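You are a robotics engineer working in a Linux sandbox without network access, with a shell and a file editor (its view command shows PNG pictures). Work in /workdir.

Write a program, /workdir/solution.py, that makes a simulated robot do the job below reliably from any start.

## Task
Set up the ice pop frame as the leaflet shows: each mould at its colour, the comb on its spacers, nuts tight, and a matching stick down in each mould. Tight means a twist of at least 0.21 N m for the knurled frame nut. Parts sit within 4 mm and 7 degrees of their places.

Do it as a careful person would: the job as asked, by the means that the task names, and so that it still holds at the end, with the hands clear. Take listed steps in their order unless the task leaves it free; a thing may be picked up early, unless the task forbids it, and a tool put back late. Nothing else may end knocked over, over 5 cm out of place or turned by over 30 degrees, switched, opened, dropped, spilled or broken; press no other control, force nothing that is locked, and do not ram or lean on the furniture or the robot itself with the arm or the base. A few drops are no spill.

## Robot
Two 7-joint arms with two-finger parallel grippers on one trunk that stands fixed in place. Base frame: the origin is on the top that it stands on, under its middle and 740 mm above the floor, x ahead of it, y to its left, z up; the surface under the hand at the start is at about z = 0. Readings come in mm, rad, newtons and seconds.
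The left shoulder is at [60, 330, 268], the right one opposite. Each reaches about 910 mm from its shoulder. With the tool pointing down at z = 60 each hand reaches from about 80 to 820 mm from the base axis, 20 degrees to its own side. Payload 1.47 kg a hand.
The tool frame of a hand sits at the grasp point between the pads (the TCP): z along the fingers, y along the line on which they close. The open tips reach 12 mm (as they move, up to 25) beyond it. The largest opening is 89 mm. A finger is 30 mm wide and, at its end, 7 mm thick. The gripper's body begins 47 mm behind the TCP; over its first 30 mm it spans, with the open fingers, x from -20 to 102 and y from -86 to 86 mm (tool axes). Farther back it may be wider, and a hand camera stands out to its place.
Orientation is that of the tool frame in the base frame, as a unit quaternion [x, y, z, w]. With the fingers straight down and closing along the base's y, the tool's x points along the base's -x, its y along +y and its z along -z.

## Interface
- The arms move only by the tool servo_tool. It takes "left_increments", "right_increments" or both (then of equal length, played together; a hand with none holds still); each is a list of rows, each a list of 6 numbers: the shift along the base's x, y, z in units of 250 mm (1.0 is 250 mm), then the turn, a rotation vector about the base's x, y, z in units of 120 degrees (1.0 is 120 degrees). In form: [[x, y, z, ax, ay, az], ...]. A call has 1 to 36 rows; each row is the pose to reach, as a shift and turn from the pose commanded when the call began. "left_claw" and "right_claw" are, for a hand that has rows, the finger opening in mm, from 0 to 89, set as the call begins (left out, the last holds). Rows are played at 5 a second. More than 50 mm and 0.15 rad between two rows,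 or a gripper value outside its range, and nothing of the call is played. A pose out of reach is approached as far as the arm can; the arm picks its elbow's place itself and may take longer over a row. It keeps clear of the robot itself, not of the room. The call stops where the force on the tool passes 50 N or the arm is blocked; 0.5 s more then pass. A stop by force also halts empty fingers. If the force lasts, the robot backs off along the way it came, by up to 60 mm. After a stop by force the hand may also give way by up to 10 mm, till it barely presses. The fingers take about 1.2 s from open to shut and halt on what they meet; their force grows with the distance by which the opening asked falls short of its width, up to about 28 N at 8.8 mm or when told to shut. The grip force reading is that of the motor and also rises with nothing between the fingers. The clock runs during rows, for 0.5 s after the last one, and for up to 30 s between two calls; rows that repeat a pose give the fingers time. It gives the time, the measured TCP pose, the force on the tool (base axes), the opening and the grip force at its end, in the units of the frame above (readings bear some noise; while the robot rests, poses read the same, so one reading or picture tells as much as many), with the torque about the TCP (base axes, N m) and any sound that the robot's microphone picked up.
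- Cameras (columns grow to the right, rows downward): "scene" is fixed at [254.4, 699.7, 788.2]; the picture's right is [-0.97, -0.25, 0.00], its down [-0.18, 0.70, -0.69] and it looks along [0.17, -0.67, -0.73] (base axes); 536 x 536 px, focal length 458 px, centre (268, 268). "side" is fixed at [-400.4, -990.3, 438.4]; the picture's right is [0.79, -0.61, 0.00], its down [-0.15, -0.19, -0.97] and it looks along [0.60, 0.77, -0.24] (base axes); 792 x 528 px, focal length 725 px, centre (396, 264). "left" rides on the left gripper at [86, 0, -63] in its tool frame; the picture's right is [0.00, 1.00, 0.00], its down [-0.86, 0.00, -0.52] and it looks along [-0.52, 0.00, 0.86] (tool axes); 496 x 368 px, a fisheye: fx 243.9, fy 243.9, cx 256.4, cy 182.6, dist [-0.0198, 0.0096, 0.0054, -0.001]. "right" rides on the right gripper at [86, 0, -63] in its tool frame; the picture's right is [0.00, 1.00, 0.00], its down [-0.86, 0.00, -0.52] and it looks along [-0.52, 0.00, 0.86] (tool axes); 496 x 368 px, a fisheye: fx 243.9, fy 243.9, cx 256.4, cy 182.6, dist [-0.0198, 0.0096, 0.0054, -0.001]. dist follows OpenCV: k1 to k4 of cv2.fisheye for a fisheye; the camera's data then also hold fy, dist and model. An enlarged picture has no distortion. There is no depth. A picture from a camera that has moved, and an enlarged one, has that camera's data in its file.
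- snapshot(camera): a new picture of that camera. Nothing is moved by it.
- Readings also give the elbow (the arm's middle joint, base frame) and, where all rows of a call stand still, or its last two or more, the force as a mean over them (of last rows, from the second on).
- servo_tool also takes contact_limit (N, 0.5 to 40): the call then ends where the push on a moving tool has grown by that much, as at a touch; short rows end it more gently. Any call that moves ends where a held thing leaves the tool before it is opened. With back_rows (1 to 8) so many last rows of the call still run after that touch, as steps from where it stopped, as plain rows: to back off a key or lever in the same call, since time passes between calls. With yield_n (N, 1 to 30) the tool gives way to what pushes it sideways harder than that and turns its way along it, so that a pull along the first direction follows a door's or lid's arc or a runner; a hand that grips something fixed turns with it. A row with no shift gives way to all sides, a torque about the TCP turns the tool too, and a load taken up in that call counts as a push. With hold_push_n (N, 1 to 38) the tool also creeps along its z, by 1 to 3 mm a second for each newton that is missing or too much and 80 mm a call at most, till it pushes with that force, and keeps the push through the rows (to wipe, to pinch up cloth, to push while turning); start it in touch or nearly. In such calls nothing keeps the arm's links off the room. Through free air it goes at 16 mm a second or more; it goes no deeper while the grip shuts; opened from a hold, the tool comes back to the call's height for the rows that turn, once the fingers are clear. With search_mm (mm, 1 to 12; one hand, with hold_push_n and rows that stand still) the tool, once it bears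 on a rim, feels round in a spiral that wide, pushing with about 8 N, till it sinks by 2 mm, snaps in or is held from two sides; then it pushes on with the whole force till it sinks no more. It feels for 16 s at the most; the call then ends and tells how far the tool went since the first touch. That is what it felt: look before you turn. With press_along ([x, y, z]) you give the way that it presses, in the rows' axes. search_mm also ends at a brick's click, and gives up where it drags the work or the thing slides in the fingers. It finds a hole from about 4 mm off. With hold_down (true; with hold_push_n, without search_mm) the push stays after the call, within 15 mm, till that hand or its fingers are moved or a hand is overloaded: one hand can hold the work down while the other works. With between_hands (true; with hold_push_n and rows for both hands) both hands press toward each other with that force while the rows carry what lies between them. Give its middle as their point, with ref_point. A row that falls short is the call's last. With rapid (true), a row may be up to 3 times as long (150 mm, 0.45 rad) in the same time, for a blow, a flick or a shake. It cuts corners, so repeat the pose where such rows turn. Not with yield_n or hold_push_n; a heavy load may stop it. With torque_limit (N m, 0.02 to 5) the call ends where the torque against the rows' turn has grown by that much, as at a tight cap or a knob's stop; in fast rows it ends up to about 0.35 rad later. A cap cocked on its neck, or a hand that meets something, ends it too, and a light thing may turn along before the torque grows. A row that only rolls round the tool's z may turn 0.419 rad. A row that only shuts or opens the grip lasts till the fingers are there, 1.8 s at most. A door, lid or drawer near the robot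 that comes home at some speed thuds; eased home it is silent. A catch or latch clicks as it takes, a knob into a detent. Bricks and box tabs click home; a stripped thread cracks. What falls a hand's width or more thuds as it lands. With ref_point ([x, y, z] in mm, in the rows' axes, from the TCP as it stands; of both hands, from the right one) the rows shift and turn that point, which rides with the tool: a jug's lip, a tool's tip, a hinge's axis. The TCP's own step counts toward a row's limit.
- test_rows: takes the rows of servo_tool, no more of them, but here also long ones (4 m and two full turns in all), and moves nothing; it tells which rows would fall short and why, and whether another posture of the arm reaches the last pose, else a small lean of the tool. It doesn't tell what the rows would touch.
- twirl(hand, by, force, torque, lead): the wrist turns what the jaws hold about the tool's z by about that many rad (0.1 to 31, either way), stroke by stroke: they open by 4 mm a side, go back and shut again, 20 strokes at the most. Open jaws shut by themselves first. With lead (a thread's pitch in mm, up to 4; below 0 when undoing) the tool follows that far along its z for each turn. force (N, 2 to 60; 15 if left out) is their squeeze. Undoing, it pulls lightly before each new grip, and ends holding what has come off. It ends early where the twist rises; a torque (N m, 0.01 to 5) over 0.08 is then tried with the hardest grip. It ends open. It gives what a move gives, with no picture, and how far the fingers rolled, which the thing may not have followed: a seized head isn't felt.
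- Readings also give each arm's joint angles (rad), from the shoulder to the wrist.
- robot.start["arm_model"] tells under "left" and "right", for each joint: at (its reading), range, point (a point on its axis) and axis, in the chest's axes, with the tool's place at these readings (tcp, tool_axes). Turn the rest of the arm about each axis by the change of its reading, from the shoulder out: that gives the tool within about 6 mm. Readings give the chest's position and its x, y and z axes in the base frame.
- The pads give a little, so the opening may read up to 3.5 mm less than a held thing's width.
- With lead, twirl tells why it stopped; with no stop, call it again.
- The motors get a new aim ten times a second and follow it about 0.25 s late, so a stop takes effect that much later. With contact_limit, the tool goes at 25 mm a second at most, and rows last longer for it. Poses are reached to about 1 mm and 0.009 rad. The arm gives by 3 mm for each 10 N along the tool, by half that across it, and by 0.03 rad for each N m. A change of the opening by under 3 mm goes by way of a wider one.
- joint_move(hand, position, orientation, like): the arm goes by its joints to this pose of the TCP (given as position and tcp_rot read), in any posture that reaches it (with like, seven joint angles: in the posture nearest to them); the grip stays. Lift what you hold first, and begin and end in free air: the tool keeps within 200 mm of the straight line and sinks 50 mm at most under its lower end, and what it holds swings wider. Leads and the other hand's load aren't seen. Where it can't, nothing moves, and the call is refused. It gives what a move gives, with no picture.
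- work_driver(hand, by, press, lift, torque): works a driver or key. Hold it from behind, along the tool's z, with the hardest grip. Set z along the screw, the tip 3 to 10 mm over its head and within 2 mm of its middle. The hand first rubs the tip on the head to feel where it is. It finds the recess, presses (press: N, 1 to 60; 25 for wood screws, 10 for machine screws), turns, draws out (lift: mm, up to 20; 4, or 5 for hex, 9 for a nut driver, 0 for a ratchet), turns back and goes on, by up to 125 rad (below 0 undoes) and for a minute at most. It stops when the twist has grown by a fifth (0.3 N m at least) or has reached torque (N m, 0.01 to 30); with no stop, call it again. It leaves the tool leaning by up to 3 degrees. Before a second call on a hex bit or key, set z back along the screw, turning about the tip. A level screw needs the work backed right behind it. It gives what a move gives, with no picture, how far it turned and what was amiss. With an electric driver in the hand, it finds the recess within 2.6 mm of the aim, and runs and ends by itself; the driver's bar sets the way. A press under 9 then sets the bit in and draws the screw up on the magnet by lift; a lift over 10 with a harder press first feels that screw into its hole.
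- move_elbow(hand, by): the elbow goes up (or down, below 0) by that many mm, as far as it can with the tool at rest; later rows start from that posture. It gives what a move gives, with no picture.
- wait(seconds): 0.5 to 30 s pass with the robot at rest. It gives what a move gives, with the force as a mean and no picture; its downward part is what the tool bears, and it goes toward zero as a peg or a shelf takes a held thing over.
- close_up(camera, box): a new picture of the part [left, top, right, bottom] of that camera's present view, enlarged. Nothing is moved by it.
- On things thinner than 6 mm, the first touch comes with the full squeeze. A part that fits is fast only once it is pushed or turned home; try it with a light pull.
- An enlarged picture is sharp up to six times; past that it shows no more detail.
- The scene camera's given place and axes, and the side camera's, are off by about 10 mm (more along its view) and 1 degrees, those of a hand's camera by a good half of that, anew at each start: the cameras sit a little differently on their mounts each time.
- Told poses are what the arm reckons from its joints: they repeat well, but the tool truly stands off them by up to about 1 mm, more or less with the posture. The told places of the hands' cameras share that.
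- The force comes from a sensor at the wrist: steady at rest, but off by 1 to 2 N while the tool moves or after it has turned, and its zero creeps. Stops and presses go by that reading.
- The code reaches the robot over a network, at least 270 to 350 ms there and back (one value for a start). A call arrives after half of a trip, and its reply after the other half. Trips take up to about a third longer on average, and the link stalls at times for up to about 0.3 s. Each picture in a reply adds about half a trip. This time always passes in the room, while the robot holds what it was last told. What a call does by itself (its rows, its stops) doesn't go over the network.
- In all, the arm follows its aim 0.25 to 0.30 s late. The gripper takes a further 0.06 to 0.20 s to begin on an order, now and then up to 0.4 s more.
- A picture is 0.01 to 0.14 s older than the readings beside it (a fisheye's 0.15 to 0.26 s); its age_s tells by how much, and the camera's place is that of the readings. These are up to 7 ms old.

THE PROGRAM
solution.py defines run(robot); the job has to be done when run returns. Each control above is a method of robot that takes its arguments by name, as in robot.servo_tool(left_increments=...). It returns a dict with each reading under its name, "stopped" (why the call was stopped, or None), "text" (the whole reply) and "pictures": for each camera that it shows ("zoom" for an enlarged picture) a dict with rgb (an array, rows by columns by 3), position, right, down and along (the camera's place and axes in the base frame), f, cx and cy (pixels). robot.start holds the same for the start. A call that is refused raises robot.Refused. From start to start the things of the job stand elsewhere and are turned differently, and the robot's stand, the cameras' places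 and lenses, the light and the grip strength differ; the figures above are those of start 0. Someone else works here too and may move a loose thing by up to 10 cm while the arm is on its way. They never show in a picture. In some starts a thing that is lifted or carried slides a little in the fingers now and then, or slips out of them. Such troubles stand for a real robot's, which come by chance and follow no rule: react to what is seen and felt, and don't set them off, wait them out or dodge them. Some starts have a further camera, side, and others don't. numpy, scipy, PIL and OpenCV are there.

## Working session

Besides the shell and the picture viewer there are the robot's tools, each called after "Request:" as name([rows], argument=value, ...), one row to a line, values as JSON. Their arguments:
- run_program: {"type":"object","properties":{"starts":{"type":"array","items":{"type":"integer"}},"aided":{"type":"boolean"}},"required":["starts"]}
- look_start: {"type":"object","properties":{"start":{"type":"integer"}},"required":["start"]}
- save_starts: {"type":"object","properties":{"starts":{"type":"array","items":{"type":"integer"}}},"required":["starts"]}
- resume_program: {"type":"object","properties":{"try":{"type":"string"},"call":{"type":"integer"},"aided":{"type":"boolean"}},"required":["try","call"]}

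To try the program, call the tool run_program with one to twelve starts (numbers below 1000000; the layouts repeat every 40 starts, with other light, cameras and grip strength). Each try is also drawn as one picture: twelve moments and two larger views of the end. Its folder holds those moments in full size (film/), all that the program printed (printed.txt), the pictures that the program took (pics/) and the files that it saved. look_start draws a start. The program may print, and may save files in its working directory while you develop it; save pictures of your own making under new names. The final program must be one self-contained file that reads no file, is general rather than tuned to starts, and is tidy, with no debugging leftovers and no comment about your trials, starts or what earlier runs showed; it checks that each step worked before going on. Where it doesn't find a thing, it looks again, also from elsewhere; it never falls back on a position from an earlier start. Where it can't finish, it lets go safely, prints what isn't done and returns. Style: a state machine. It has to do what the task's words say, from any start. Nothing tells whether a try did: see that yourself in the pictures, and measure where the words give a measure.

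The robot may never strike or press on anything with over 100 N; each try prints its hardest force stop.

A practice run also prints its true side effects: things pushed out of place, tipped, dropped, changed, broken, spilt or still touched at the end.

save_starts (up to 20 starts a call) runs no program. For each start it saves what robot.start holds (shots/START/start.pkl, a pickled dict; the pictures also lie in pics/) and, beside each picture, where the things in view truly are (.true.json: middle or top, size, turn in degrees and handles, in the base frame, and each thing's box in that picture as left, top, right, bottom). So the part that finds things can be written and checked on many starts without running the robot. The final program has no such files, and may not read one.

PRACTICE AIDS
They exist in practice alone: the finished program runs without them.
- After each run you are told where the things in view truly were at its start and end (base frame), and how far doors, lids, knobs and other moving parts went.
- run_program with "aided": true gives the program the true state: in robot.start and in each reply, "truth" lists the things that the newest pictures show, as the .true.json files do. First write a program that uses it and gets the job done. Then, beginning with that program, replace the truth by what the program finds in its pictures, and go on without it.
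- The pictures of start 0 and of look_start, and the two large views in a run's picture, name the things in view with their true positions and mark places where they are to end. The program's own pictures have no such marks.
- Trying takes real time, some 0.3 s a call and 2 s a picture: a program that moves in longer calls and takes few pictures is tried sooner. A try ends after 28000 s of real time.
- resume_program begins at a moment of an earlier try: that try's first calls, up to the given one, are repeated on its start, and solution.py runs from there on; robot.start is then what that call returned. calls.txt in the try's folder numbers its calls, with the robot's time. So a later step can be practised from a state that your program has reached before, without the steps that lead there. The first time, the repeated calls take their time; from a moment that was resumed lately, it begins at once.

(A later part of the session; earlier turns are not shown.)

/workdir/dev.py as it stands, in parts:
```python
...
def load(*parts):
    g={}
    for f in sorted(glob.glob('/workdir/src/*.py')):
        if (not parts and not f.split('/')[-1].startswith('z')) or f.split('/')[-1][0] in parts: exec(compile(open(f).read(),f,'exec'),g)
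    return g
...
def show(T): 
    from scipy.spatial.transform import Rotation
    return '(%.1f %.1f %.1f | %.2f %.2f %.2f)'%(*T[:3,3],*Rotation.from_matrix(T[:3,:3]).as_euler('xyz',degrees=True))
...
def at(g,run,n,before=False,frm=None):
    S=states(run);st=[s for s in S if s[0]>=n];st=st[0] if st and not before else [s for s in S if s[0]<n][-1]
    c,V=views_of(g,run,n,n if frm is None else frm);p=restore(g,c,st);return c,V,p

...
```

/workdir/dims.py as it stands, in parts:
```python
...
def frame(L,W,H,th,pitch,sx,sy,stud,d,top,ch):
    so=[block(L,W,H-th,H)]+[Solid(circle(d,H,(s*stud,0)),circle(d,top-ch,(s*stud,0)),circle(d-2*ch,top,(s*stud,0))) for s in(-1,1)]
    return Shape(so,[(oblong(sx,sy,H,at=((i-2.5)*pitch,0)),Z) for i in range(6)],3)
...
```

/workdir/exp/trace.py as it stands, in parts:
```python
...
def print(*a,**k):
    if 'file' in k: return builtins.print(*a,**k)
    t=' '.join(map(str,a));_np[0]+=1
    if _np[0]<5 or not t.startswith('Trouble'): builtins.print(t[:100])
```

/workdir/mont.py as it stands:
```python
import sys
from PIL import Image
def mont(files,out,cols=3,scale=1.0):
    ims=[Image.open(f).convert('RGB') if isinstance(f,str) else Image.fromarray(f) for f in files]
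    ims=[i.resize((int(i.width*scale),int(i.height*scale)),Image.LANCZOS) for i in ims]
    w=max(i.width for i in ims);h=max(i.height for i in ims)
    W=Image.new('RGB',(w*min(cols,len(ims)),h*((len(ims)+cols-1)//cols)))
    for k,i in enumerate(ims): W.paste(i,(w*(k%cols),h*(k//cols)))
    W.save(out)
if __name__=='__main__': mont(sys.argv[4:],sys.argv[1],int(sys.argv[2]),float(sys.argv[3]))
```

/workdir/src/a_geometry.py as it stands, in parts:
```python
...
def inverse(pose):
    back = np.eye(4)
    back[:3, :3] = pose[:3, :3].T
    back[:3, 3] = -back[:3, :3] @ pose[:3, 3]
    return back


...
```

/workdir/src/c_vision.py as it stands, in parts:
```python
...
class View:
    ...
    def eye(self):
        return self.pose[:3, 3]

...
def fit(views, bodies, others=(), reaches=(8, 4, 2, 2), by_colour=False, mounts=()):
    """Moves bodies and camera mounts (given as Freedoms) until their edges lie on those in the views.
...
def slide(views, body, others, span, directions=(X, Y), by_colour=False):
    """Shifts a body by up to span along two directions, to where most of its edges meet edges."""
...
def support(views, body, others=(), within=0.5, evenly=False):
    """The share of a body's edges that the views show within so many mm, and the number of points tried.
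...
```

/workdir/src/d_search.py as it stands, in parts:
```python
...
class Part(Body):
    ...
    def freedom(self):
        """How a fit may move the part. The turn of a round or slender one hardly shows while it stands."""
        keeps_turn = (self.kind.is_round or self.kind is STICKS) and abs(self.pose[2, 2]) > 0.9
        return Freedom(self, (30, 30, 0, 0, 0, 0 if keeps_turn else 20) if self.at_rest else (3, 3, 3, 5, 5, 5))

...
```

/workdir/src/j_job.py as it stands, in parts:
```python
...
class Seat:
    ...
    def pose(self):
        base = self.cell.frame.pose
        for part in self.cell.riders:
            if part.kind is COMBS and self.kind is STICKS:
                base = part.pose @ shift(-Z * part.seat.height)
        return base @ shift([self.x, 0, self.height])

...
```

```bash
cd /workdir && cat src/c_vision.py && cat dev.py d45.py d51.py tr.sh
```

```text
# ---------------------------------------------------------------- pictures

HUES = {"orange": (12, 42), "yellow": (43, 70), "green": (105, 175), "blue": (200, 245), "pink": (305, 357)}
COLOURS = ["dark", "white"] + list(HUES)
BALL_POINTS = 1.08 * unit(np.array([v for v in itertools.product((-1, 0, 1), repeat=3) if any(v)], float))


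class Body:
    """A shape somewhere in the room. One that moves between views may be there only in one of them."""

    def __init__(self, shape, pose, colour=None, only_in=None):
        self.shape, self.pose, self.colour, self.only_in = shape, pose, colour, only_in

    @property
    def middle(self):
        return apply(self.pose, self.shape.middle)

    @property
    def heights(self):
        return apply(self.pose, self.shape.corners)[:, 2]

    def hides(self, eye, points):
        back = inverse(self.pose)
        return self.shape.hides(apply(back, eye), apply(back, points))


class Mount:
    """How a camera truly sits, from where it is said to sit."""

    def __init__(self):
        self.pose = np.eye(4)


class View:
    """A picture without distortion, with its camera, and the robot's parts as bodies and balls."""

    def __init__(self, picture, mount, robot_bodies=(), balls=NO_BALLS):
        self.rgb = cv2.GaussianBlur(np.asarray(picture["rgb"], np.float32), (0, 0), 0.7)
        self.size = np.array(self.rgb.shape[1::-1])
        self.told = camera_pose(picture)
        self.f = picture["f"]
        self.centre = np.array([picture["cx"], picture["cy"]]) - 0.5
        self.mount, self.robot_bodies = mount, list(robot_bodies)
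        local = apply(inverse(self.told), balls[:, :3])
        aside = np.abs(local[:, :2]) - 1.6 * balls[:, 3:]
        self.balls = balls[np.all(aside * self.f < local[:, 2:] * self.size / 2, axis=1) & (local[:, 2] > 0)]
        self.colours = sort_colours(self.rgb)
        self.glare = self.rgb[..., :2].min(2) > 238

    @property
    def pose(self):
        return self.told @ self.mount.pose

    @property
    def eye(self):
        return self.pose[:3, 3]

    @property
    def fingers(self):
        return [Body(FINGER, body.pose, "dark", only_in=self) for body in self.robot_bodies if body.shape is FINGER]

    def project(self, points):
        local = apply(inverse(self.pose), points)
        return self.centre + self.f * local[..., :2] / np.maximum(local[..., 2:], 1.0)

    def at_height(self, pixels, z):
        """The points at height z that these pixels show."""
        rays = np.c_[(pixels - self.centre) / self.f, np.ones(len(pixels))] @ self.pose[:3, :3].T
        return self.eye + rays * (z - self.eye[2]) / np.minimum(rays[:, 2:], -0.01)

    def holds(self, pixels, border=0):
        return np.all((pixels >= border) & (pixels <= self.size - 1 - border), axis=-1)

    def behind_arm(self, points):
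        rays, centres = points - self.eye, self.balls[:, :3] - self.eye
        along = np.clip(unit(rays) @ centres.T, 0, norm(rays)[:, None])
        apart = np.sum(centres ** 2, axis=1) - 2 * along * (unit(rays) @ centres.T) + along ** 2
        return np.any(apart < self.balls[:, 3] ** 2, axis=1)

    def shows(self, points, bodies=()):
        shown = self.holds(self.project(points), 5) & ~self.behind_arm(points)
        for body in itertools.chain(bodies, self.robot_bodies):
            shown &= ~body.hides(self.eye, points)
        return shown

    def scale(self, point):
        """Pixels for each mm at this point."""
        return self.f / max(apply(inverse(self.pose), point)[2], 40.0)

    def mask(self, colour):
        return self.colours == COLOURS.index(colour)

    def covered(self, bodies, grow=0, balls=()):
        """The pixels that these bodies and balls cover, grown by so many."""
        clouds = [apply(body.pose, solid.corners) for body in bodies for solid in body.shape.solids]
        covered = np.zeros(self.colours.shape, np.uint8)
        for cloud in clouds + [ball[:3] + ball[3] * BALL_POINTS for ball in balls]:
            if apply(inverse(self.pose), cloud)[:, 2].max() > 20:
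                corners = np.int32(np.clip(self.project(cloud), -9000, 9000) * 8)
                cv2.fillConvexPoly(covered, cv2.convexHull(corners), 1, shift=3)
        return cv2.dilate(covered, np.ones((2 * grow + 1,) * 2, np.uint8)) > 0

    def open_pixels(self, bodies=(), grow=1):
        return ~self.covered(self.robot_bodies, 3, self.balls) & ~self.covered(bodies, grow)


def camera_pose(picture):
    pose = shift(picture["position"])
    axes = np.column_stack([picture["right"], picture["down"], picture["along"]])
    pose[:3, :3] = Rotation.from_matrix(axes).as_matrix()
    return pose


def sort_colours(rgb):
    """Each pixel's index in COLOURS, once the cast of the grey surroundings is taken out."""
    some = rgb[::4, ::4].reshape(-1, 3)
    grey = some[(np.ptp(some, axis=1) < 0.25 * some.max(1)) & (some.max(1) > 35) & (some.max(1) < 245)]
    cast = grey.mean(0) if len(grey) > 200 else np.ones(3)
    hue, strength, value = cv2.split(cv2.cvtColor(rgb * np.float32(cast.mean() / cast), cv2.COLOR_RGB2HSV))
    table_value = np.percentile(grey.max(1), 35) if len(grey) > 200 else 80
    nearby = cv2.medianBlur(np.uint8(np.minimum(value, 255)), 45)
    colours = np.uint8((strength < 0.27) & (value > np.minimum(np.clip(1.55 * table_value, 85, 150), 1.22 * nearby + 6)))
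    vivid = (strength > 0.27) & (strength * value > 14)
    for name, (low, high) in HUES.items():
        colours[vivid & (hue >= low) & (hue <= high) & ((name != "blue") | (strength > 0.42))] = COLOURS.index(name)
    return colours


def sample(image, pixels):
    pixels = np.float32(pixels)
    return cv2.remap(image, pixels[..., 0], pixels[..., 1], cv2.INTER_LINEAR, borderMode=cv2.BORDER_REPLICATE)


# ---------------------------------------------------------------- fitting shapes to pictures

class Trace:
    """The edges that a body should show in a view, and what the picture holds across each of them."""

    def __init__(self, view, body, others, reach, by_colour=False):
        shape, camera = body.shape, view.pose
        eye = apply(inverse(body.pose), camera[:3, 3])
        sight = eye - shape.points
        front_a = np.sum(shape.face_a * sight, axis=1) > 0
        front_b = np.sum(shape.face_b * sight, axis=1) > 0
        outline = front_a != front_b
        index = np.flatnonzero(outline if by_colour else outline | (shape.sharp & front_a))
        index = index[view.holds(view.project(apply(body.pose, shape.points[index])), 3) & (body.only_in in (None, view))]
        index = index[~shape.hides(eye, shape.points[index]) | shape.on_rim[index]]
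        index = index[~view.behind_arm(apply(body.pose, shape.points[index]))]
        if by_colour:
            beside = shape.points[index] + 0.6 * (shape.face_a + shape.face_b)[index]
            index = index[~shape.hides(eye, eye + 3 * (beside - eye))]
        for other in itertools.chain(others, view.robot_bodies):
            if other is not body and len(index) and may_overlap(camera[:3, 3], body, other):
                index = index[~other.hides(camera[:3, 3], apply(body.pose, shape.points[index]))]
        self.index, self.reach = index, reach
        if not len(index):
            return
        axes = body.pose[:3, :3].T
        self.points = apply(body.pose, shape.points[index])
        self.pixels = view.project(self.points)
        along = unit(view.project(self.points + 0.1 * shape.tangents[index] @ axes) - self.pixels)
        outward = view.project(self.points + 0.1 * (shape.face_a + shape.face_b)[index] @ axes) - self.pixels
        self.across = across = along[:, ::-1] * [1, -1]
        across[np.sum(across * outward, axis=1) < 0] *= -1
        local = apply(inverse(camera), self.points)
        slope = np.c_[across, -np.sum(across * local[:, :2], axis=1) / local[:, 2]]
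        self.gain = (slope * view.f / local[:, 2:]) @ camera[:3, :3].T
        line = self.pixels[:, None] + np.arange(-reach - 2, reach + 3)[:, None] * across[:, None]
        image = np.float32(view.mask(body.colour)) if by_colour else view.rgb
        profile = sum(sample(image, line + k * along[:, None]) for k in (-1.5, 0, 1.5)) / 3
        if by_colour:
            profile = ndimage.gaussian_filter1d(profile, 1.0, axis=1)
            self.contrast = 10 * np.maximum(profile[:, :-2] - profile[:, 2:], 0)
        else:
            change = norm(profile[:, 2:] - profile[:, :-2])
            self.contrast = change / (3 + 0.035 * profile[:, 1:-1].mean(2))

    def edges(self):
        """For each point, how many pixels off its likeliest edge lies, and how clear that is (0 to 1)."""
        before, here, after = self.contrast[:, :-2], self.contrast[:, 1:-1], self.contrast[:, 2:]
        steps = np.arange(-self.reach, self.reach + 1)
        peak = (here >= before) & (here > after) & (here > 0.8)
        clear = np.where(peak, here / (here + 2), 0)
        best = np.argmax(clear * np.exp(-np.square(steps / self.reach)), axis=1)
        pick = np.arange(len(best)), best
        a, b, c = before[pick], here[pick], after[pick]
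        return steps[best] + np.clip(0.5 * (c - a) / np.maximum(2 * b - a - c, 1e-6), -0.5, 0.5), clear[pick]


def may_overlap(eye, a, b):
    to_a, to_b = a.middle - eye, b.middle - eye
    far_a, far_b = np.sqrt(to_a @ to_a), np.sqrt(to_b @ to_b)
    if far_a < a.shape.radius or far_b < b.shape.radius:
        return True
    return to_a @ to_b > far_a * far_b * np.cos(np.arcsin(a.shape.radius / far_a) + np.arcsin(b.shape.radius / far_b))


class Freedom:
    """How far a fit may move a thing and its riders: the spread of three shifts (mm) and three turns (degrees)."""

    def __init__(self, thing, spread, axes=None, riders=()):
        self.things = [thing, *riders]
        self.spread = np.array(spread, float) * [1, 1, 1, DEG, DEG, DEG] + 1e-7
        self.axes = shift(thing.middle) if axes is None else axes
        self.first = [thing.pose for thing in self.things]
        self.moved = np.zeros(6)

    def move(self, step):
        self.moved += step
        for thing, first in zip(self.things, self.first):
            thing.pose = self.axes @ shift(self.moved[:3]) @ turn(self.moved[3:]) @ inverse(self.axes) @ first


def pixel_rates(trace, axes):
    """How the traced edges move in the picture with shifts along and turns about these axes."""
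    lever = np.cross(trace.points - axes[:3, 3], trace.gain)
    return np.c_[trace.gain @ axes[:3, :3], lever @ axes[:3, :3]]


ON_TABLE = (30, 30, 0, 0, 0, 20)
ANY_WAY = (30, 30, 30, 20, 20, 20)
ARM_ERROR = np.array([0.4, 0.4, 0.4, 0.06 * DEG, 0.06 * DEG, 0.06 * DEG])


def fit(views, bodies, others=(), reaches=(8, 4, 2, 2), by_colour=False, mounts=()):
    """Moves bodies and camera mounts (given as Freedoms) until their edges lie on those in the views.

    With several views, each camera may also stand a little off its told place.
    """
    free = list(bodies) + list(mounts)
    size = 6 * len(free)
    stiffness = np.concatenate([f.spread for f in free]) ** -2
    slack = np.diag((ARM_ERROR * (1 if len(views) > 1 else 1e-3)) ** -2)
    for reach in reaches:
        equations = []
        for view in views:
            rows = []
            for k, body, thing in [(k, body, thing) for k, body in enumerate(bodies) for thing in body.things]:
                trace = Trace(view, thing, others, reach, by_colour)
                if len(trace.index):
                    rates = np.zeros((len(trace.index), size + 6))
                    rates[:, 6 * k:6 * k + 6] = pixel_rates(trace, body.axes @ shift(body.moved[:3]))
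                    rates[:, size:] = -pixel_rates(trace, view.pose)
                    for j, mount in enumerate(mounts, len(bodies)):
                        if view.mount in mount.things:
                            rates[:, 6 * j:6 * j + 6] = -pixel_rates(trace, view.told @ mount.axes)
                    rows.append((rates, *trace.edges()))
            if rows:
                equations.append([np.concatenate(column) for column in zip(*rows)])
        errors = [offsets for _, offsets, _ in equations]
        for tolerance in (0.7 * reach, 0.45 * reach, 0.3 * reach, 0.3 * reach):
            matrix = np.diag(stiffness)
            pull = -stiffness * np.concatenate([f.moved for f in free])
            own_shares = []
            for (rates, offsets, clear), error in zip(equations, errors):
                weight = clear / np.square(1 + np.square(error / tolerance)) / max(1.0, 0.3 * reach) ** 2
                sums = (rates.T * weight) @ np.c_[rates, offsets]
                own = np.linalg.solve(sums[size:, size:-1] + slack, sums[size:])
                rest = sums[:size] - sums[:size, size:-1] @ own
                matrix += rest[:, :size]
                pull += rest[:, -1]
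                own_shares.append(own)
            step = np.linalg.solve(matrix, pull)
            errors = [offsets - rates @ np.r_[step, own[:, -1] - own[:, :size] @ step]
                      for (rates, offsets, _), own in zip(equations, own_shares)]
        for k, freedom in enumerate(free):
            freedom.move(step[6 * k:6 * k + 6])


def slide(views, body, others, span, directions=(X, Y), by_colour=False):
    """Shifts a body by up to span along two directions, to where most of its edges meet edges."""
    steps = np.linspace(-span, span, 41)
    moves = (steps[:, None, None] * directions[0] + steps[None, :, None] * directions[1]).reshape(-1, 3)
    votes = np.zeros(len(moves))
    for view in views:
        probe = Trace(view, body, others, 1, by_colour)
        if not len(probe.index):
            continue
        reach = int(np.clip(1.2 * span * np.median(norm(probe.gain)), 3, 150))
        trace = Trace(view, body, others, reach, by_colour)
        clear = ndimage.maximum_filter1d(trace.contrast / (trace.contrast + 2), 1 + 2 * (reach // 25), axis=1)
        clear = ndimage.gaussian_filter1d(clear, 0.5 + reach / 40, axis=1)
        clear = np.pad(clear - clear.mean(1, keepdims=True), ((0, 0), (1, 1)))
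        column = np.clip(np.rint(trace.gain @ moves.T).astype(int) + reach + 2, 0, 2 * reach + 4)
        votes += np.take_along_axis(clear, column, axis=1).sum(0)
    body.pose = shift(moves[np.argmax((votes + 1e-6) * (1 - 0.1 * norm(moves) / span))]) @ body.pose


def shift_mount(mount, views):
    """Shifts a hand camera's mount to where the outlines of its fingers are dark inside and lighter outside."""
    mount.pose, votes = np.eye(4), 0
    moves = np.array(list(itertools.product(range(-16, 17), range(-16, 17), range(-26, 27, 2))), np.float32)
    for view in (view for view in views if view.mount is mount):
        shade = np.log(view.rgb.max(2) + 20)
        for finger in view.fingers:
            trace = Trace(view, finger, [], 1, by_colour=True)
            local = np.float32(apply(inverse(view.pose), trace.points[::2])) - moves[:, None]
            pixels, step = view.centre + view.f * local[..., :2] / local[..., 2:], 2 * trace.across[::2]
            votes = votes + np.tanh(3 * (sample(shade, pixels + step) - sample(shade, pixels - step))).sum(1)
    mount.pose = shift(moves[np.argmax(votes)])


def support(views, body, others=(), within=0.5, evenly=False):
    """The share of a body's edges that the views show within so many mm, and the number of points tried.

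    Taken evenly, the edges that run across the picture count as much in all as those that run down it.
    """
    found, tried = np.zeros((2, 2))
    for view in views:
        trace = Trace(view, body, others, int(np.clip(1.5 * within * view.scale(body.middle), 4, 12)))
        if len(trace.index):
            offsets, clear = trace.edges()
            found += ((clear > 0) & (np.abs(offsets) < np.maximum(1.2, within * norm(trace.gain)))) @ trace.across ** 2
            tried += np.sum(trace.across ** 2, axis=0)
    return np.mean(found / np.maximum(tried, 1)) if evenly else found.sum() / max(tried.sum(), 1), tried.sum()
import numpy as np,cv2,pickle,glob
from mont import mont
def load(*parts):
    g={}
    for f in sorted(glob.glob('/workdir/src/*.py')):
        if (not parts and not f.split('/')[-1].startswith('z')) or f.split('/')[-1][0] in parts: exec(compile(open(f).read(),f,'exec'),g)
    return g
def overlay(g,view,bodies,others=(),up=2,crop=None,reach=3):
    im=cv2.resize(np.uint8(np.clip(view.rgb,0,255)),None,fx=up,fy=up,interpolation=cv2.INTER_CUBIC);allp=[]
    for b in bodies:
        t=g['Trace'](view,b,others,reach)
        if not len(t.index): continue
        o,c=t.edges();allp.append(t.pixels)
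        for p,oo,cc in zip(t.pixels,o,c):
            cv2.circle(im,tuple(np.int32(((p+.5)*up-.5)*16)),14,(0,255,0) if cc>0 and abs(oo)<1.2 else (255,0,0),-1,cv2.LINE_AA,4)
    if crop and allp:
        P=np.vstack(allp)*up;c=(P.min(0)+P.max(0))/2;r=np.ptp(P,axis=0).max()/2*1.2+8
        im=cv2.warpAffine(im,np.array([[1,0,r-c[0]],[0,1,r-c[1]]])*crop/(2*r),(crop,crop))
    return im
def show(T): 
    from scipy.spatial.transform import Rotation
    return '(%.1f %.1f %.1f | %.2f %.2f %.2f)'%(*T[:3,3],*Rotation.from_matrix(T[:3,:3]).as_euler('xyz',degrees=True))
def pinhole(P,f=230):
    K=np.array([[P['f'],0,P['cx']-.5],[0,P['f'],P['cy']-.5],[0,0,1]]);N=np.array([[f,0,247.5],[0,f,199.5],[0,0,1.]])
    return dict(P,rgb=cv2.fisheye.undistortImage(P['rgb'],K,np.array(P['dist'],float),Knew=N,new_size=(496,400)),f=f,cx=248,cy=200)
def readlog(run):
    from PIL import Image
    out=[];f=open(f'{run}/log.pkl','rb')
    while True:
        try: n,name,k,r=pickle.load(f)
        except Exception: break
        out.append((n,name,k,r))
    return out
_zoom={}
def withrgb(run,n,r):
    from PIL import Image
    if run not in _zoom: _zoom[run]=dict(zip([e[0] for e in readlog(run) if e[1]=='close_up' and not isinstance(e[3],str)][::-1],sorted(int(f.split('/')[-1].split('_')[0]) for f in glob.glob(f'{run}/pics/*_zoom.png'))[::-1]))
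    n=_zoom[run].get(n,n)
    return dict(r,pictures={c:dict(p,rgb=np.array(Image.open(f'{run}/pics/{n:03d}_{c}.png').convert('RGB'))) for c,p in r.get('pictures',{}).items()})
def views_of(g,run,upto=10**9,frm=0):
    L=readlog(run)
    class Stub:
        class Refused(Exception): pass
        start=withrgb(run,0,L[0][3]) if glob.glob(f'{run}/pics/000_left.png') else dict(L[0][3],pictures={c:dict(p,rgb=np.zeros((368,496,3),'u1')) for c,p in L[0][3]['pictures'].items()})
        def close_up(s,**k): return s.next
    r=Stub();c=g['Cell'](r);V=[]
    for n,name,k,rep in L[1:]:
        if n>upto: break
        if isinstance(rep,str): continue
        if name=='close_up':
            if n<frm: continue
            r.next=withrgb(run,n,rep);a=c.arms[k['camera']=='right'];v=a.picture();v.n=n;v.arm=a;v.tool=a.pose;v.opening=a.opening;V.append(v)
        else: c.readings.update(rep)
    return c,V
def truth_error(g,s,p):
    from lay import things
    name={'mould':'pop mould','stick':'pop stick','comb':'comb','spacer':'spacer','nut':'nut'}[p.kind.name]
    T=[t for t in things(s%40) if name in t['name'] and (p.colour in t['name'] or p.colour in('white','blue'))]
    if not T: return '%s %s t%.0f'%(p.kind.name,p.middle.round(),g['tilt_of'](p.pose)*57.3),0
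    t=min(T,key=lambda t:np.linalg.norm(t['centre']-p.middle));d=p.middle-t['centre'];dy=(g['heading'](p.pose[:3,0])*57.3-t['yaw']+90)%180-90 if not p.kind.is_round and t['tilt']<30 else 0;dt=g['tilt_of'](p.pose)*57.3-t['tilt']
    return '%s %s d%s y%.0f t%.0f/%.0f'%(p,np.int32(t['centre']),d.round(1),dy,dt+t['tilt'],t['tilt']),max(np.linalg.norm(d),abs(dy)/(6 if p.kind.name=='stick' else 2),abs(dt)/2)
def states(run):
    out=[];f=open(f'{run}/states.pkl','rb')
    while True:
        try: out.append(pickle.load(f))
        except Exception: return out
def restore(g,c,st):
    K={k.shape:k for k,_,_ in g['PARTS']};c.things=[]
    for name,col,pose,rest,seat in st[2]:
        sh=g[name]
        if sh in K: b=g['Part'](K[sh],col,pose);b.at_rest=rest;b.seat=seat or None
        else: b=g['Body'](sh,pose,col)
        if name=='TABLE': c.table=b
        else: c.things.append(b)
        if name=='FRAME': c.frame=b
    for a,m in zip(c.arms,st[3]): a.mount.pose=m
    return None if st[4] is None else c.things[st[4]]
def at(g,run,n,before=False,frm=None):
    S=states(run);st=[s for s in S if s[0]>=n];st=st[0] if st and not before else [s for s in S if s[0]<n][-1]
    c,V=views_of(g,run,n,n if frm is None else frm);p=restore(g,c,st);return c,V,p

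def labels(run):
    import re
    d={int(x):c for c,x in re.findall(r'-> (\w+) mould at ([-+]\d+) mm',open(f'{run}/notes.txt').read())}
    rest=[c for c in ('orange','pink','green') for _ in range(2-list(d.values()).count(c))]
    return [d[x] if x in d else rest.pop() for x in (-120,-72,-24,24,72,120)]
# state at call n of a run: try to plan for the first open seat
from dev import *
import sys,time
g=load();globals().update(g)
from top import top
run,n=sys.argv[1],int(sys.argv[2])
c,V,p=at(g,run,n)
c.seats=seats_for(c,labels(sys.argv[3] if len(sys.argv)>3 else run))
for q in c.parts(): q.seat=None
for s in c.seats:
    for q in c.parts():
        if not s.part and not q.seat and s.holds(q): s.run_down=7.5*(s.kind is NUTS);s.take(q);s.tight=True
seat=next(s for s in c.seats if not s.done);p=next(q for q in c.parts(seat.kind,seat.colour) if not q.seat)
print(seat,p,p.bulk.round(),p.at_rest, apply(inverse(c.frame.pose),[p.bulk,p.pose[:3,3]]).round())
P=GripPlanner(c,p,[])
print('goals',[(round(k),np.int32((gl-p.pose)[:2,3]).tolist()) for k,gl in P.drag_goals][:12])
t=time.time();r=P.plan_rake();print(r and (r.cost,r.part,r.arm.hand),time.time()-t)
cv2.imwrite('v/a.png',top(g,c,(),p.bulk,600,600)[...,::-1])
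# at each check of a seated part: the fit at rest against the free fit
from dev import *
import sys
g=load();globals().update(g)
def one(run):
    out=[];S=states(run)
    for st in S:
        if st[1]!='check' or st[4] is None: continue
        c,V,p=at(g,run,st[0])
        if not V: continue
        p=restore(g,c,st)
        if not p.seat: continue
        c.seats=seats_for(c,labels(run))
        for q in c.parts():
            if q.seat: q.seat=min((s for s in c.seats if s.kind is q.kind),key=lambda s:norm(apply(c.frame.pose,X*s.x)[:2]-q.bulk[:2]))
        s=p.seat;z=p.pose[2,3];put=s.nearest(p.pose);put[2,3]=z;r=[]
        for rest in (True,False):
            p.pose,p.at_rest=put,rest;sh=p.refit(V,c.things,span=4);r+=[sh,norm(p.bulk-apply(put,p.kind.middle)),sh>=SEEN and s.holds(p)]
        out.append((run[-3:],st[0],p.kind.name,*r))
    return out
from multiprocessing import Pool
with Pool(2) as P: R=sum(P.map(one,sys.argv[1:]),[])
for k in 'mould spacer comb nut stick'.split():
    A=np.array([r[3:] for r in R if r[2]==k],float);print(k,len(A),'rest share',np.percentile(A[:,0],[0,10,50]).round(2),'off',np.percentile(A[:,1],[50,90,100]).round(1),'ok',A[:,2].mean().round(2),'| free',np.percentile(A[:,3],[0,10,50]).round(2),np.percentile(A[:,4],[50,90,100]).round(1),A[:,5].mean().round(2),'either',A[:,[2,5]].max(1).mean())
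#!/bin/bash
# tr.sh run pattern before after
grep -m1 -B$3 -A$4 "$2" runs/$1/notes.txt | cut -c1-170
```

```bash
cd /workdir && cp -r src bak/src10 && ./tr.sh 040_start250 "Trouble" 12 4 | cut -c1-200 | head -60
```

```text
(no output)
```

```bash
cd /workdir && cat runs/040_start250/printed.txt | head; ./tr.sh 040_start250 "where it was put" 14 8 | head -60; cat ovm.py
```

```text
Trouble in 'check': the blue comb isn't where it was put
Trouble in 'choose': no white spacer is in sight
Trouble in 'choose': no white spacer is in sight
Trouble in 'choose': no white spacer is in sight
Not done: white spacer at +170 mm, yellow nut at -170 mm, yellow nut at +170 mm, orange stick at -12
t 1421.0 calls 839
240   398     frame True [0.1 0.1 -0.2|-0.0 0.0 -0.0] 0.82 249
240   398     refit white spacer [0.3 0.0 0.0|0.0 -0.0 -0.0] 0.94
240   398 == blue comb (114.1 -70.8 0.0|-0.0 0.0 86.3) right w36/50 p0 r0 cost 7.8 -> blue comb at +0 mm cpu 0.1
248   414     refit blue comb [0.5 -0.3 0.0|0.0 -0.0 0.0] 1.01
250   419   grip 36.1 [-0.2  0.2  0. ]
259   436     load [-0.2 -0.2 -0.0|-0.2 -0.2 0.1] 0.87 860
259   436     frame True [0.7 1.9 0.6|-0.0 0.0 -0.0] 0.97 180
260   440 stopped servo_tool stopped in row 6 (right hand): the force on the tool changed by as much as was asked; the commanded pose now lies on the row's line, as far a
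260   440   lower [0.5 0.5 27.9|0.1 0.2 0.2] [-0.6  0.   0.9] [-0.28  0.   -0.07]
262   451 stopped servo_tool stopped in row 7 (right hand): it sank and bears again, or is held from two sides; the commanded pose is now the measured one
262   451   feel [0.0 0.0 -0.4|0.0 0.0 0.0] [0.  0.2 0.7] [-0.02  0.01  0.04]
263   452   lower [-0.1 0.1 -0.4|0.0 0.0 0.0] [ 0.1 -0.3  0.3] [-0.07  0.01  0.03]
266   454     frame True [-0.3 -2.5 -0.5|-0.0 -0.0 -0.0] 0.92 343
266   454     refit blue comb [0.2 0.4 -0.0|-0.9 15.0 178.7] 0.58
266   454 TROUBLE check the blue comb isn't where it was put
277   471     frame True [-0.4 -0.4 0.1|-0.0 -0.0 0.0] 0.77 1609
327   564   recover cpu 16.3
327   564 TROUBLE choose no white spacer is in sight
336   574     frame True [-0.1 -0.3 0.0|0.0 -0.0 -0.0] 0.81 1727
393   673   recover cpu 11.9
393   673 TROUBLE choose no white spacer is in sight
402   685     frame True [0.2 0.3 0.2|0.0 0.0 -0.0] 0.76 1378
422   719   recover cpu 4.6
from dev import *
import sys
g=load();ims=[]
for a in sys.argv[3:]:
    if a.startswith('0') and '_' in a: run='runs/'+a;continue
    n=int(a.rstrip('br'));c,V,p=at(g,run,n,'b' in a)
    ims.append(overlay(g,V[0],[] if 'r' in a else c.things+[b for b in V[0].robot_bodies if b.shape is g['FINGER']],c.things))
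mont(ims,'v/a.png',int(sys.argv[2]),float(sys.argv[1]))
```

```bash
cd /workdir && grep -n "" runs/040_start250/calls.txt | sed -n 255,280p | cut -c1-120; python3 ovm.py 0.8 2 040_start250 266r 266 259r 259
```

```text
255:255 433.6 s test_rows
256:256 436.3 s servo_tool
257:257 436.6 s test_rows
258:258 436.9 s close_up
259:259 437.4 s close_up
260:260 440.2 s servo_tool
261:261 442.5 s servo_tool
262:262 450.8 s servo_tool
263:263 451.9 s servo_tool
264:264 453.1 s servo_tool
265:265 454.4 s servo_tool
266:266 454.7 s close_up
267:267 457.4 s wait
268:268 460.3 s servo_tool
269:269 460.6 s test_rows
270:270 462.3 s servo_tool
271:271 462.6 s close_up
272:272 463.2 s test_rows
273:273 465.9 s servo_tool
274:274 466.2 s close_up
275:275 466.8 s test_rows
276:276 471.3 s servo_tool
277:277 471.6 s close_up
278:278 476.5 s test_rows
279:279 478.7 s servo_tool
280:280 479.0 s close_up
```

```bash
cd /workdir && sed -n 75,160p src/b_models.py
```

```text
FINGER = Shape([finger_layer(29, 0.7, 40, 0, 1.5, 4.5), finger_layer(30, 0, 40, 1.5, 7.3, 4.5),
                finger_layer(16, 10, 55, 7.3, 13.8, 6)], spacing=1.5)
KNUCKLE = Shape([Solid(oblong(28, 60, -85, at=(0, 14)), oblong(28, 52, -66, at=(0, 18)),
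                       oblong(28, 18, -39, at=(0, 7)))], spacing=50)
PALM = Shape([Solid(oblong(66, 90, -135), oblong(44, 100, -47))], spacing=50)

COLUMN = Shape([Solid(circle(127, 0), circle(127, 8)), Solid(circle(104, 8), circle(94, 50), circle(94, 310)),
                block(50, 60, 15, 60, (-72, 0))], spacing=50,
               boxes=[box(130, 130, 0, 30, corner=65), box(141, 141, 27, 98, corner=8), box(130, 130, 98, 260, corner=25)])
STAND = Shape([Solid(circle(104, 0, (-10, 0)), circle(104, 45, (-10, 0))), block(190, 60, 45, 100, (-40, 0)),
               Solid(circle(44, 100, (-35, 0)), circle(44, 300, (-62, 0)))], spacing=50)


def finger_poses(opening):
    return [turn(Z * side) @ shift([0, opening / 2, tip_reach(opening)]) for side in (0, np.pi)]


NO_BALLS = np.zeros((0, 4))
FINGER_BALLS = np.array(
    [[x, 3.7, z, 3.7] for x in (-11.3, -3.8, 3.8, 11.3) for z in (-3.7, -10)]
    + [[x, 3.7, z, 3.7] for x in (-11.3, 11.3) for z in (-17, -24, -31, -37)]
    + [[x, 9.5, z, 5] for x in (-3.3, 3.3) for z in (-14, -22, -30, -38)])
PALM_BALLS = np.array(
    [[0, y, -66, 22] for y in (-31, -10, 10, 31)] + [[0, y, -98, 29] for y in (-20, 20)]
    + [[-38, 0, -92, 20], [-38, 0, -112, 20], [86, 0, -63, 20], [62, 0, -80, 9], [45, 0, -91, 9]]
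    + [[0, 0, z, 43] for z in (-135, -170, -205, -245)])


@functools.cache
def hand_balls(opening):
    """Balls (x, y, z, radius) that cover a hand, in the tool frame."""
    link = np.linspace([6, opening / 2 + 12, tip_reach(opening) - 47, 7.5],
                       [6, 47 + 0.37 * opening, -37 - 0.35 * opening, 6.5], 5)
    links = [link * [x, y, 1, 1] for x in (-1, 1) for y in (-1, 1)]
    return np.vstack([move_balls(pose, FINGER_BALLS) for pose in finger_poses(opening)] + links + [PALM_BALLS])


def move_balls(pose, balls):
    return np.c_[apply(pose, balls[:, :3]), balls[:, 3]]


@functools.cache
def shape_balls(shape):
    """Balls that cover a shape's boxes."""
    balls = []
    for pose, half, _ in shape.boxes:
        counts = np.ceil(half / 9.5).astype(int)
        cells = itertools.product(*[(2 * np.arange(n) + 1 - n) / n for n in counts])
        balls += [[*apply(pose, half * cell), 0.85 * norm(half / counts)] for cell in cells]
    return np.array(balls)


class Kind:
    """A kind of loose part.

    Its rests are the turns by which it may lie, and its likenesses the half turns that keep its outline. It is
    gripped at one height, across one of its widths (by the hand's yaw), with the tips one of its depths beyond.
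    """

    def __init__(self, name, shape, rests, likenesses, grip_height, widths, depths, bulk=None):
        self.name, self.shape = name, shape
        self.grip_height, self.widths, self.depths = grip_height, widths, depths
        self.is_round = len(widths) > 4
        self.rests = [np.eye(4)] + [turn(vector * DEG) for vector in rests]
        corners = (bulk or shape).corners
        self.middle = (corners.min(0) + corners.max(0)) / 2
        self.size = np.ptp(corners, axis=0)
        self.likenesses = [about(self.middle, axis * np.pi) for axis in likenesses]
        hull, dice = ConvexHull(corners), np.random.default_rng(0)
        a, b, c = corners[hull.simplices].transpose(1, 0, 2)
        areas = np.cumsum(norm(np.cross(b - a, c - a)))
        faces = np.searchsorted(areas, (np.arange(160) + 0.5) / 160 * areas[-1])
        self.skin = np.einsum("nk,nkj->nj", dice.dirichlet([1, 1, 1], 160), corners[hull.simplices[faces]])
        self.skin_normals = hull.equations[faces, :3] * hull.area / 160
        self.area = hull.area


MOULDS = Kind("mould", MOULD, [Y * 84.7, X * 84.7, Y * 180], [], 77, {0: 56, 90: 32, 180: 56, 270: 32}, (5, 1))
SPACERS = Kind("spacer", SPACER, [Y * 90], [], 13, dict.fromkeys(range(0, 360, 5), 20), (8, 3))
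COMBS = Kind("comb", COMB, [], [Z], 6, {0: 36, 180: 36}, (4.7, 1))
NUTS = Kind("nut", NUT, [Y * 90, Y * 50, Y * 180], [Y], 12, dict.fromkeys(range(0, 360, 5), 28), (7, 3, -1.5))
STICKS = Kind("stick", STICK, [Y * 90, X * 90], [Y], 98, {0: 16, 90: 12, 180: 16, 270: 12}, (13, 2, -1),
              bulk=STICK.solids[0])
FLAVOURS = ("orange", "pink", "green")
PARTS = ([(MOULDS, colour, 2) for colour in FLAVOURS] + [(SPACERS, "white", 2), (COMBS, "blue", 1), (NUTS, "yellow", 2)]
         + [(STICKS, colour, 2) for colour in FLAVOURS])
```

View /workdir/v/a.png

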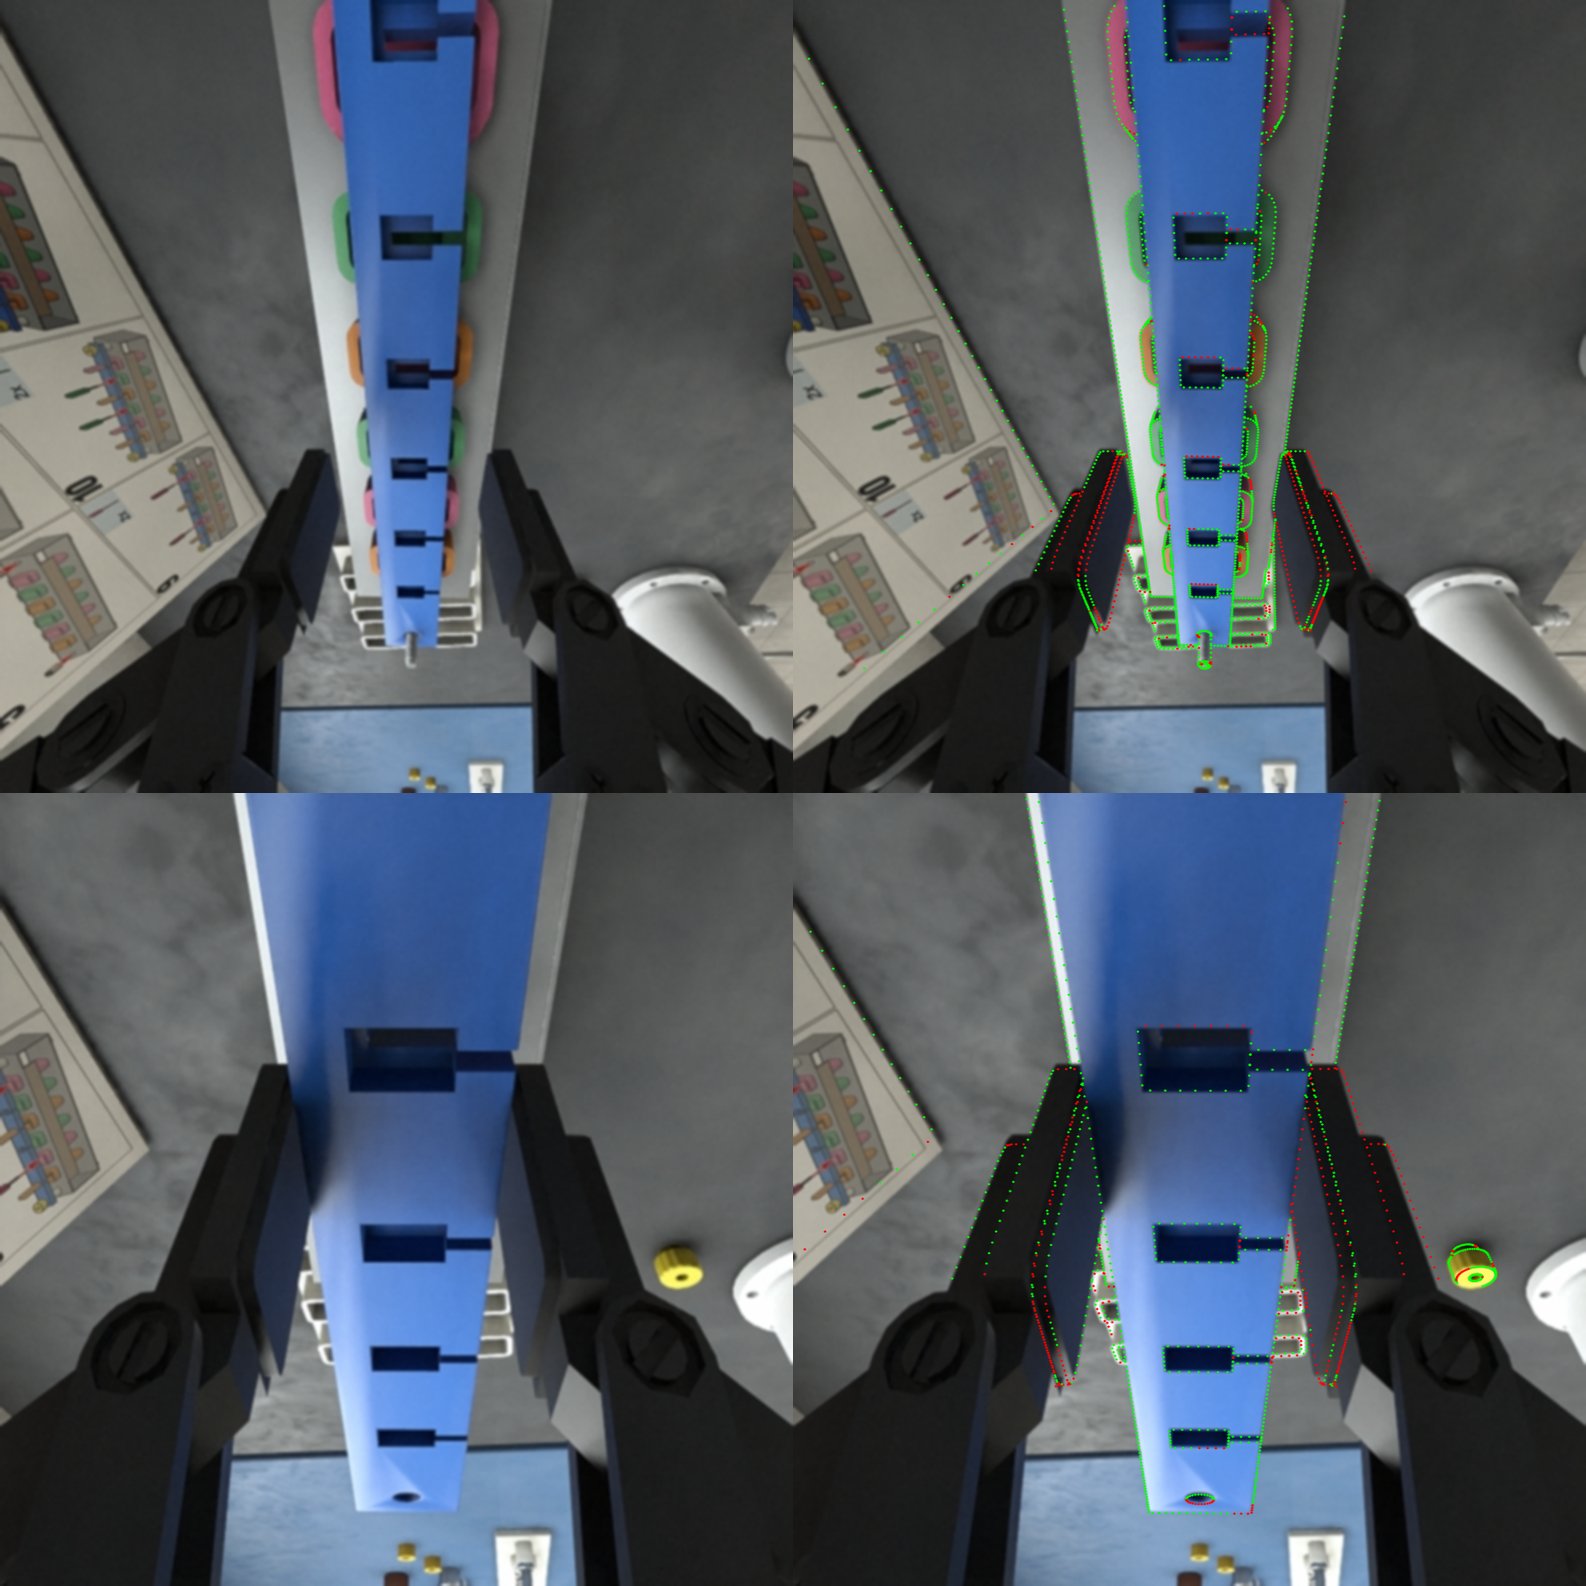

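```bash
cd /workdir && cat > d53.py <<'EOF'
from dev import *
import sys
g=load();globals().update(g)
for run,n in [('runs/040_start250',266)]+[('runs/038_start203',int(l.split()[0])) for l in open('runs/038_start203/notes.txt') if 'TROUBLE check the blue' in l]:
    c,V,p=at(g,run,n,True)
    print(run,n,p,show(p.pose),show(inverse(c.frame.pose)@p.pose))
    start=p.pose.copy();p.at_rest=True
    for span in (0,4):
        for lk in [np.eye(4)]+p.kind.likenesses:
            p.pose=start@lk
            if span: slide(V,p,c.things,span)
            a=show(inverse(start)@p.pose)
            fit(V,[p.freedom()],c.things,(6,3,2,2) if span else (3,2,2))
            print(span,a,show(inverse(start)@p.pose),support(V,p,c.things))
EOF
python3 d53.py
```

```text
runs/040_start250 266 blue comb (327.9 -20.9 101.9 | 0.85 -4.74 -96.40) (4.0 -0.5 101.6 | 0.85 -4.74 -0.45)
0 (0.0 0.0 0.0 | 0.00 0.00 0.00) (0.4 0.3 -0.0 | -0.04 -0.01 -0.49) (np.float64(0.5826086956521735), np.float64(460.0000000000001))
0 (0.0 0.0 0.0 | 0.00 0.00 180.00) (0.2 0.3 -0.0 | 0.05 0.01 179.38) (np.float64(0.5458515283842795), np.float64(457.99999999999994))
4 (0.4 0.0 -0.0 | 0.00 0.00 0.00) (0.5 0.3 -0.0 | -0.05 -0.01 -0.63) (np.float64(0.5614035087719297), np.float64(456.0000000000002))
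4 (0.0 0.0 0.0 | 0.00 0.00 180.00) (0.2 0.3 -0.0 | 0.05 0.01 179.36) (np.float64(0.5446623093681912), np.float64(459.00000000000034))
runs/038_start203 285 blue comb (354.8 166.6 100.5 | 0.10 -6.77 -90.29) (4.6 -0.3 100.6 | 0.10 -6.77 -0.25)
0 (0.0 0.0 0.0 | 0.00 0.00 0.00) (-0.9 -0.3 0.1 | -0.05 -0.00 -0.45) (np.float64(0.39539347408829123), np.float64(521.0000000000006))
0 (0.0 0.0 0.0 | 0.00 0.00 180.00) (-0.3 -0.3 0.0 | 0.05 0.00 179.54) (np.float64(0.3608445297504804), np.float64(520.9999999999989))
4 (1.4 0.8 -0.2 | 0.00 0.00 0.00) (2.6 -0.2 -0.3 | -0.06 -0.00 -0.47) (np.float64(0.4053537284894838), np.float64(522.9999999999999))
4 (1.4 0.8 -0.2 | 0.00 0.00 180.00) (1.7 -0.3 -0.2 | 0.05 0.00 179.54) (np.float64(0.38049713193116647), np.float64(522.9999999999998))
```

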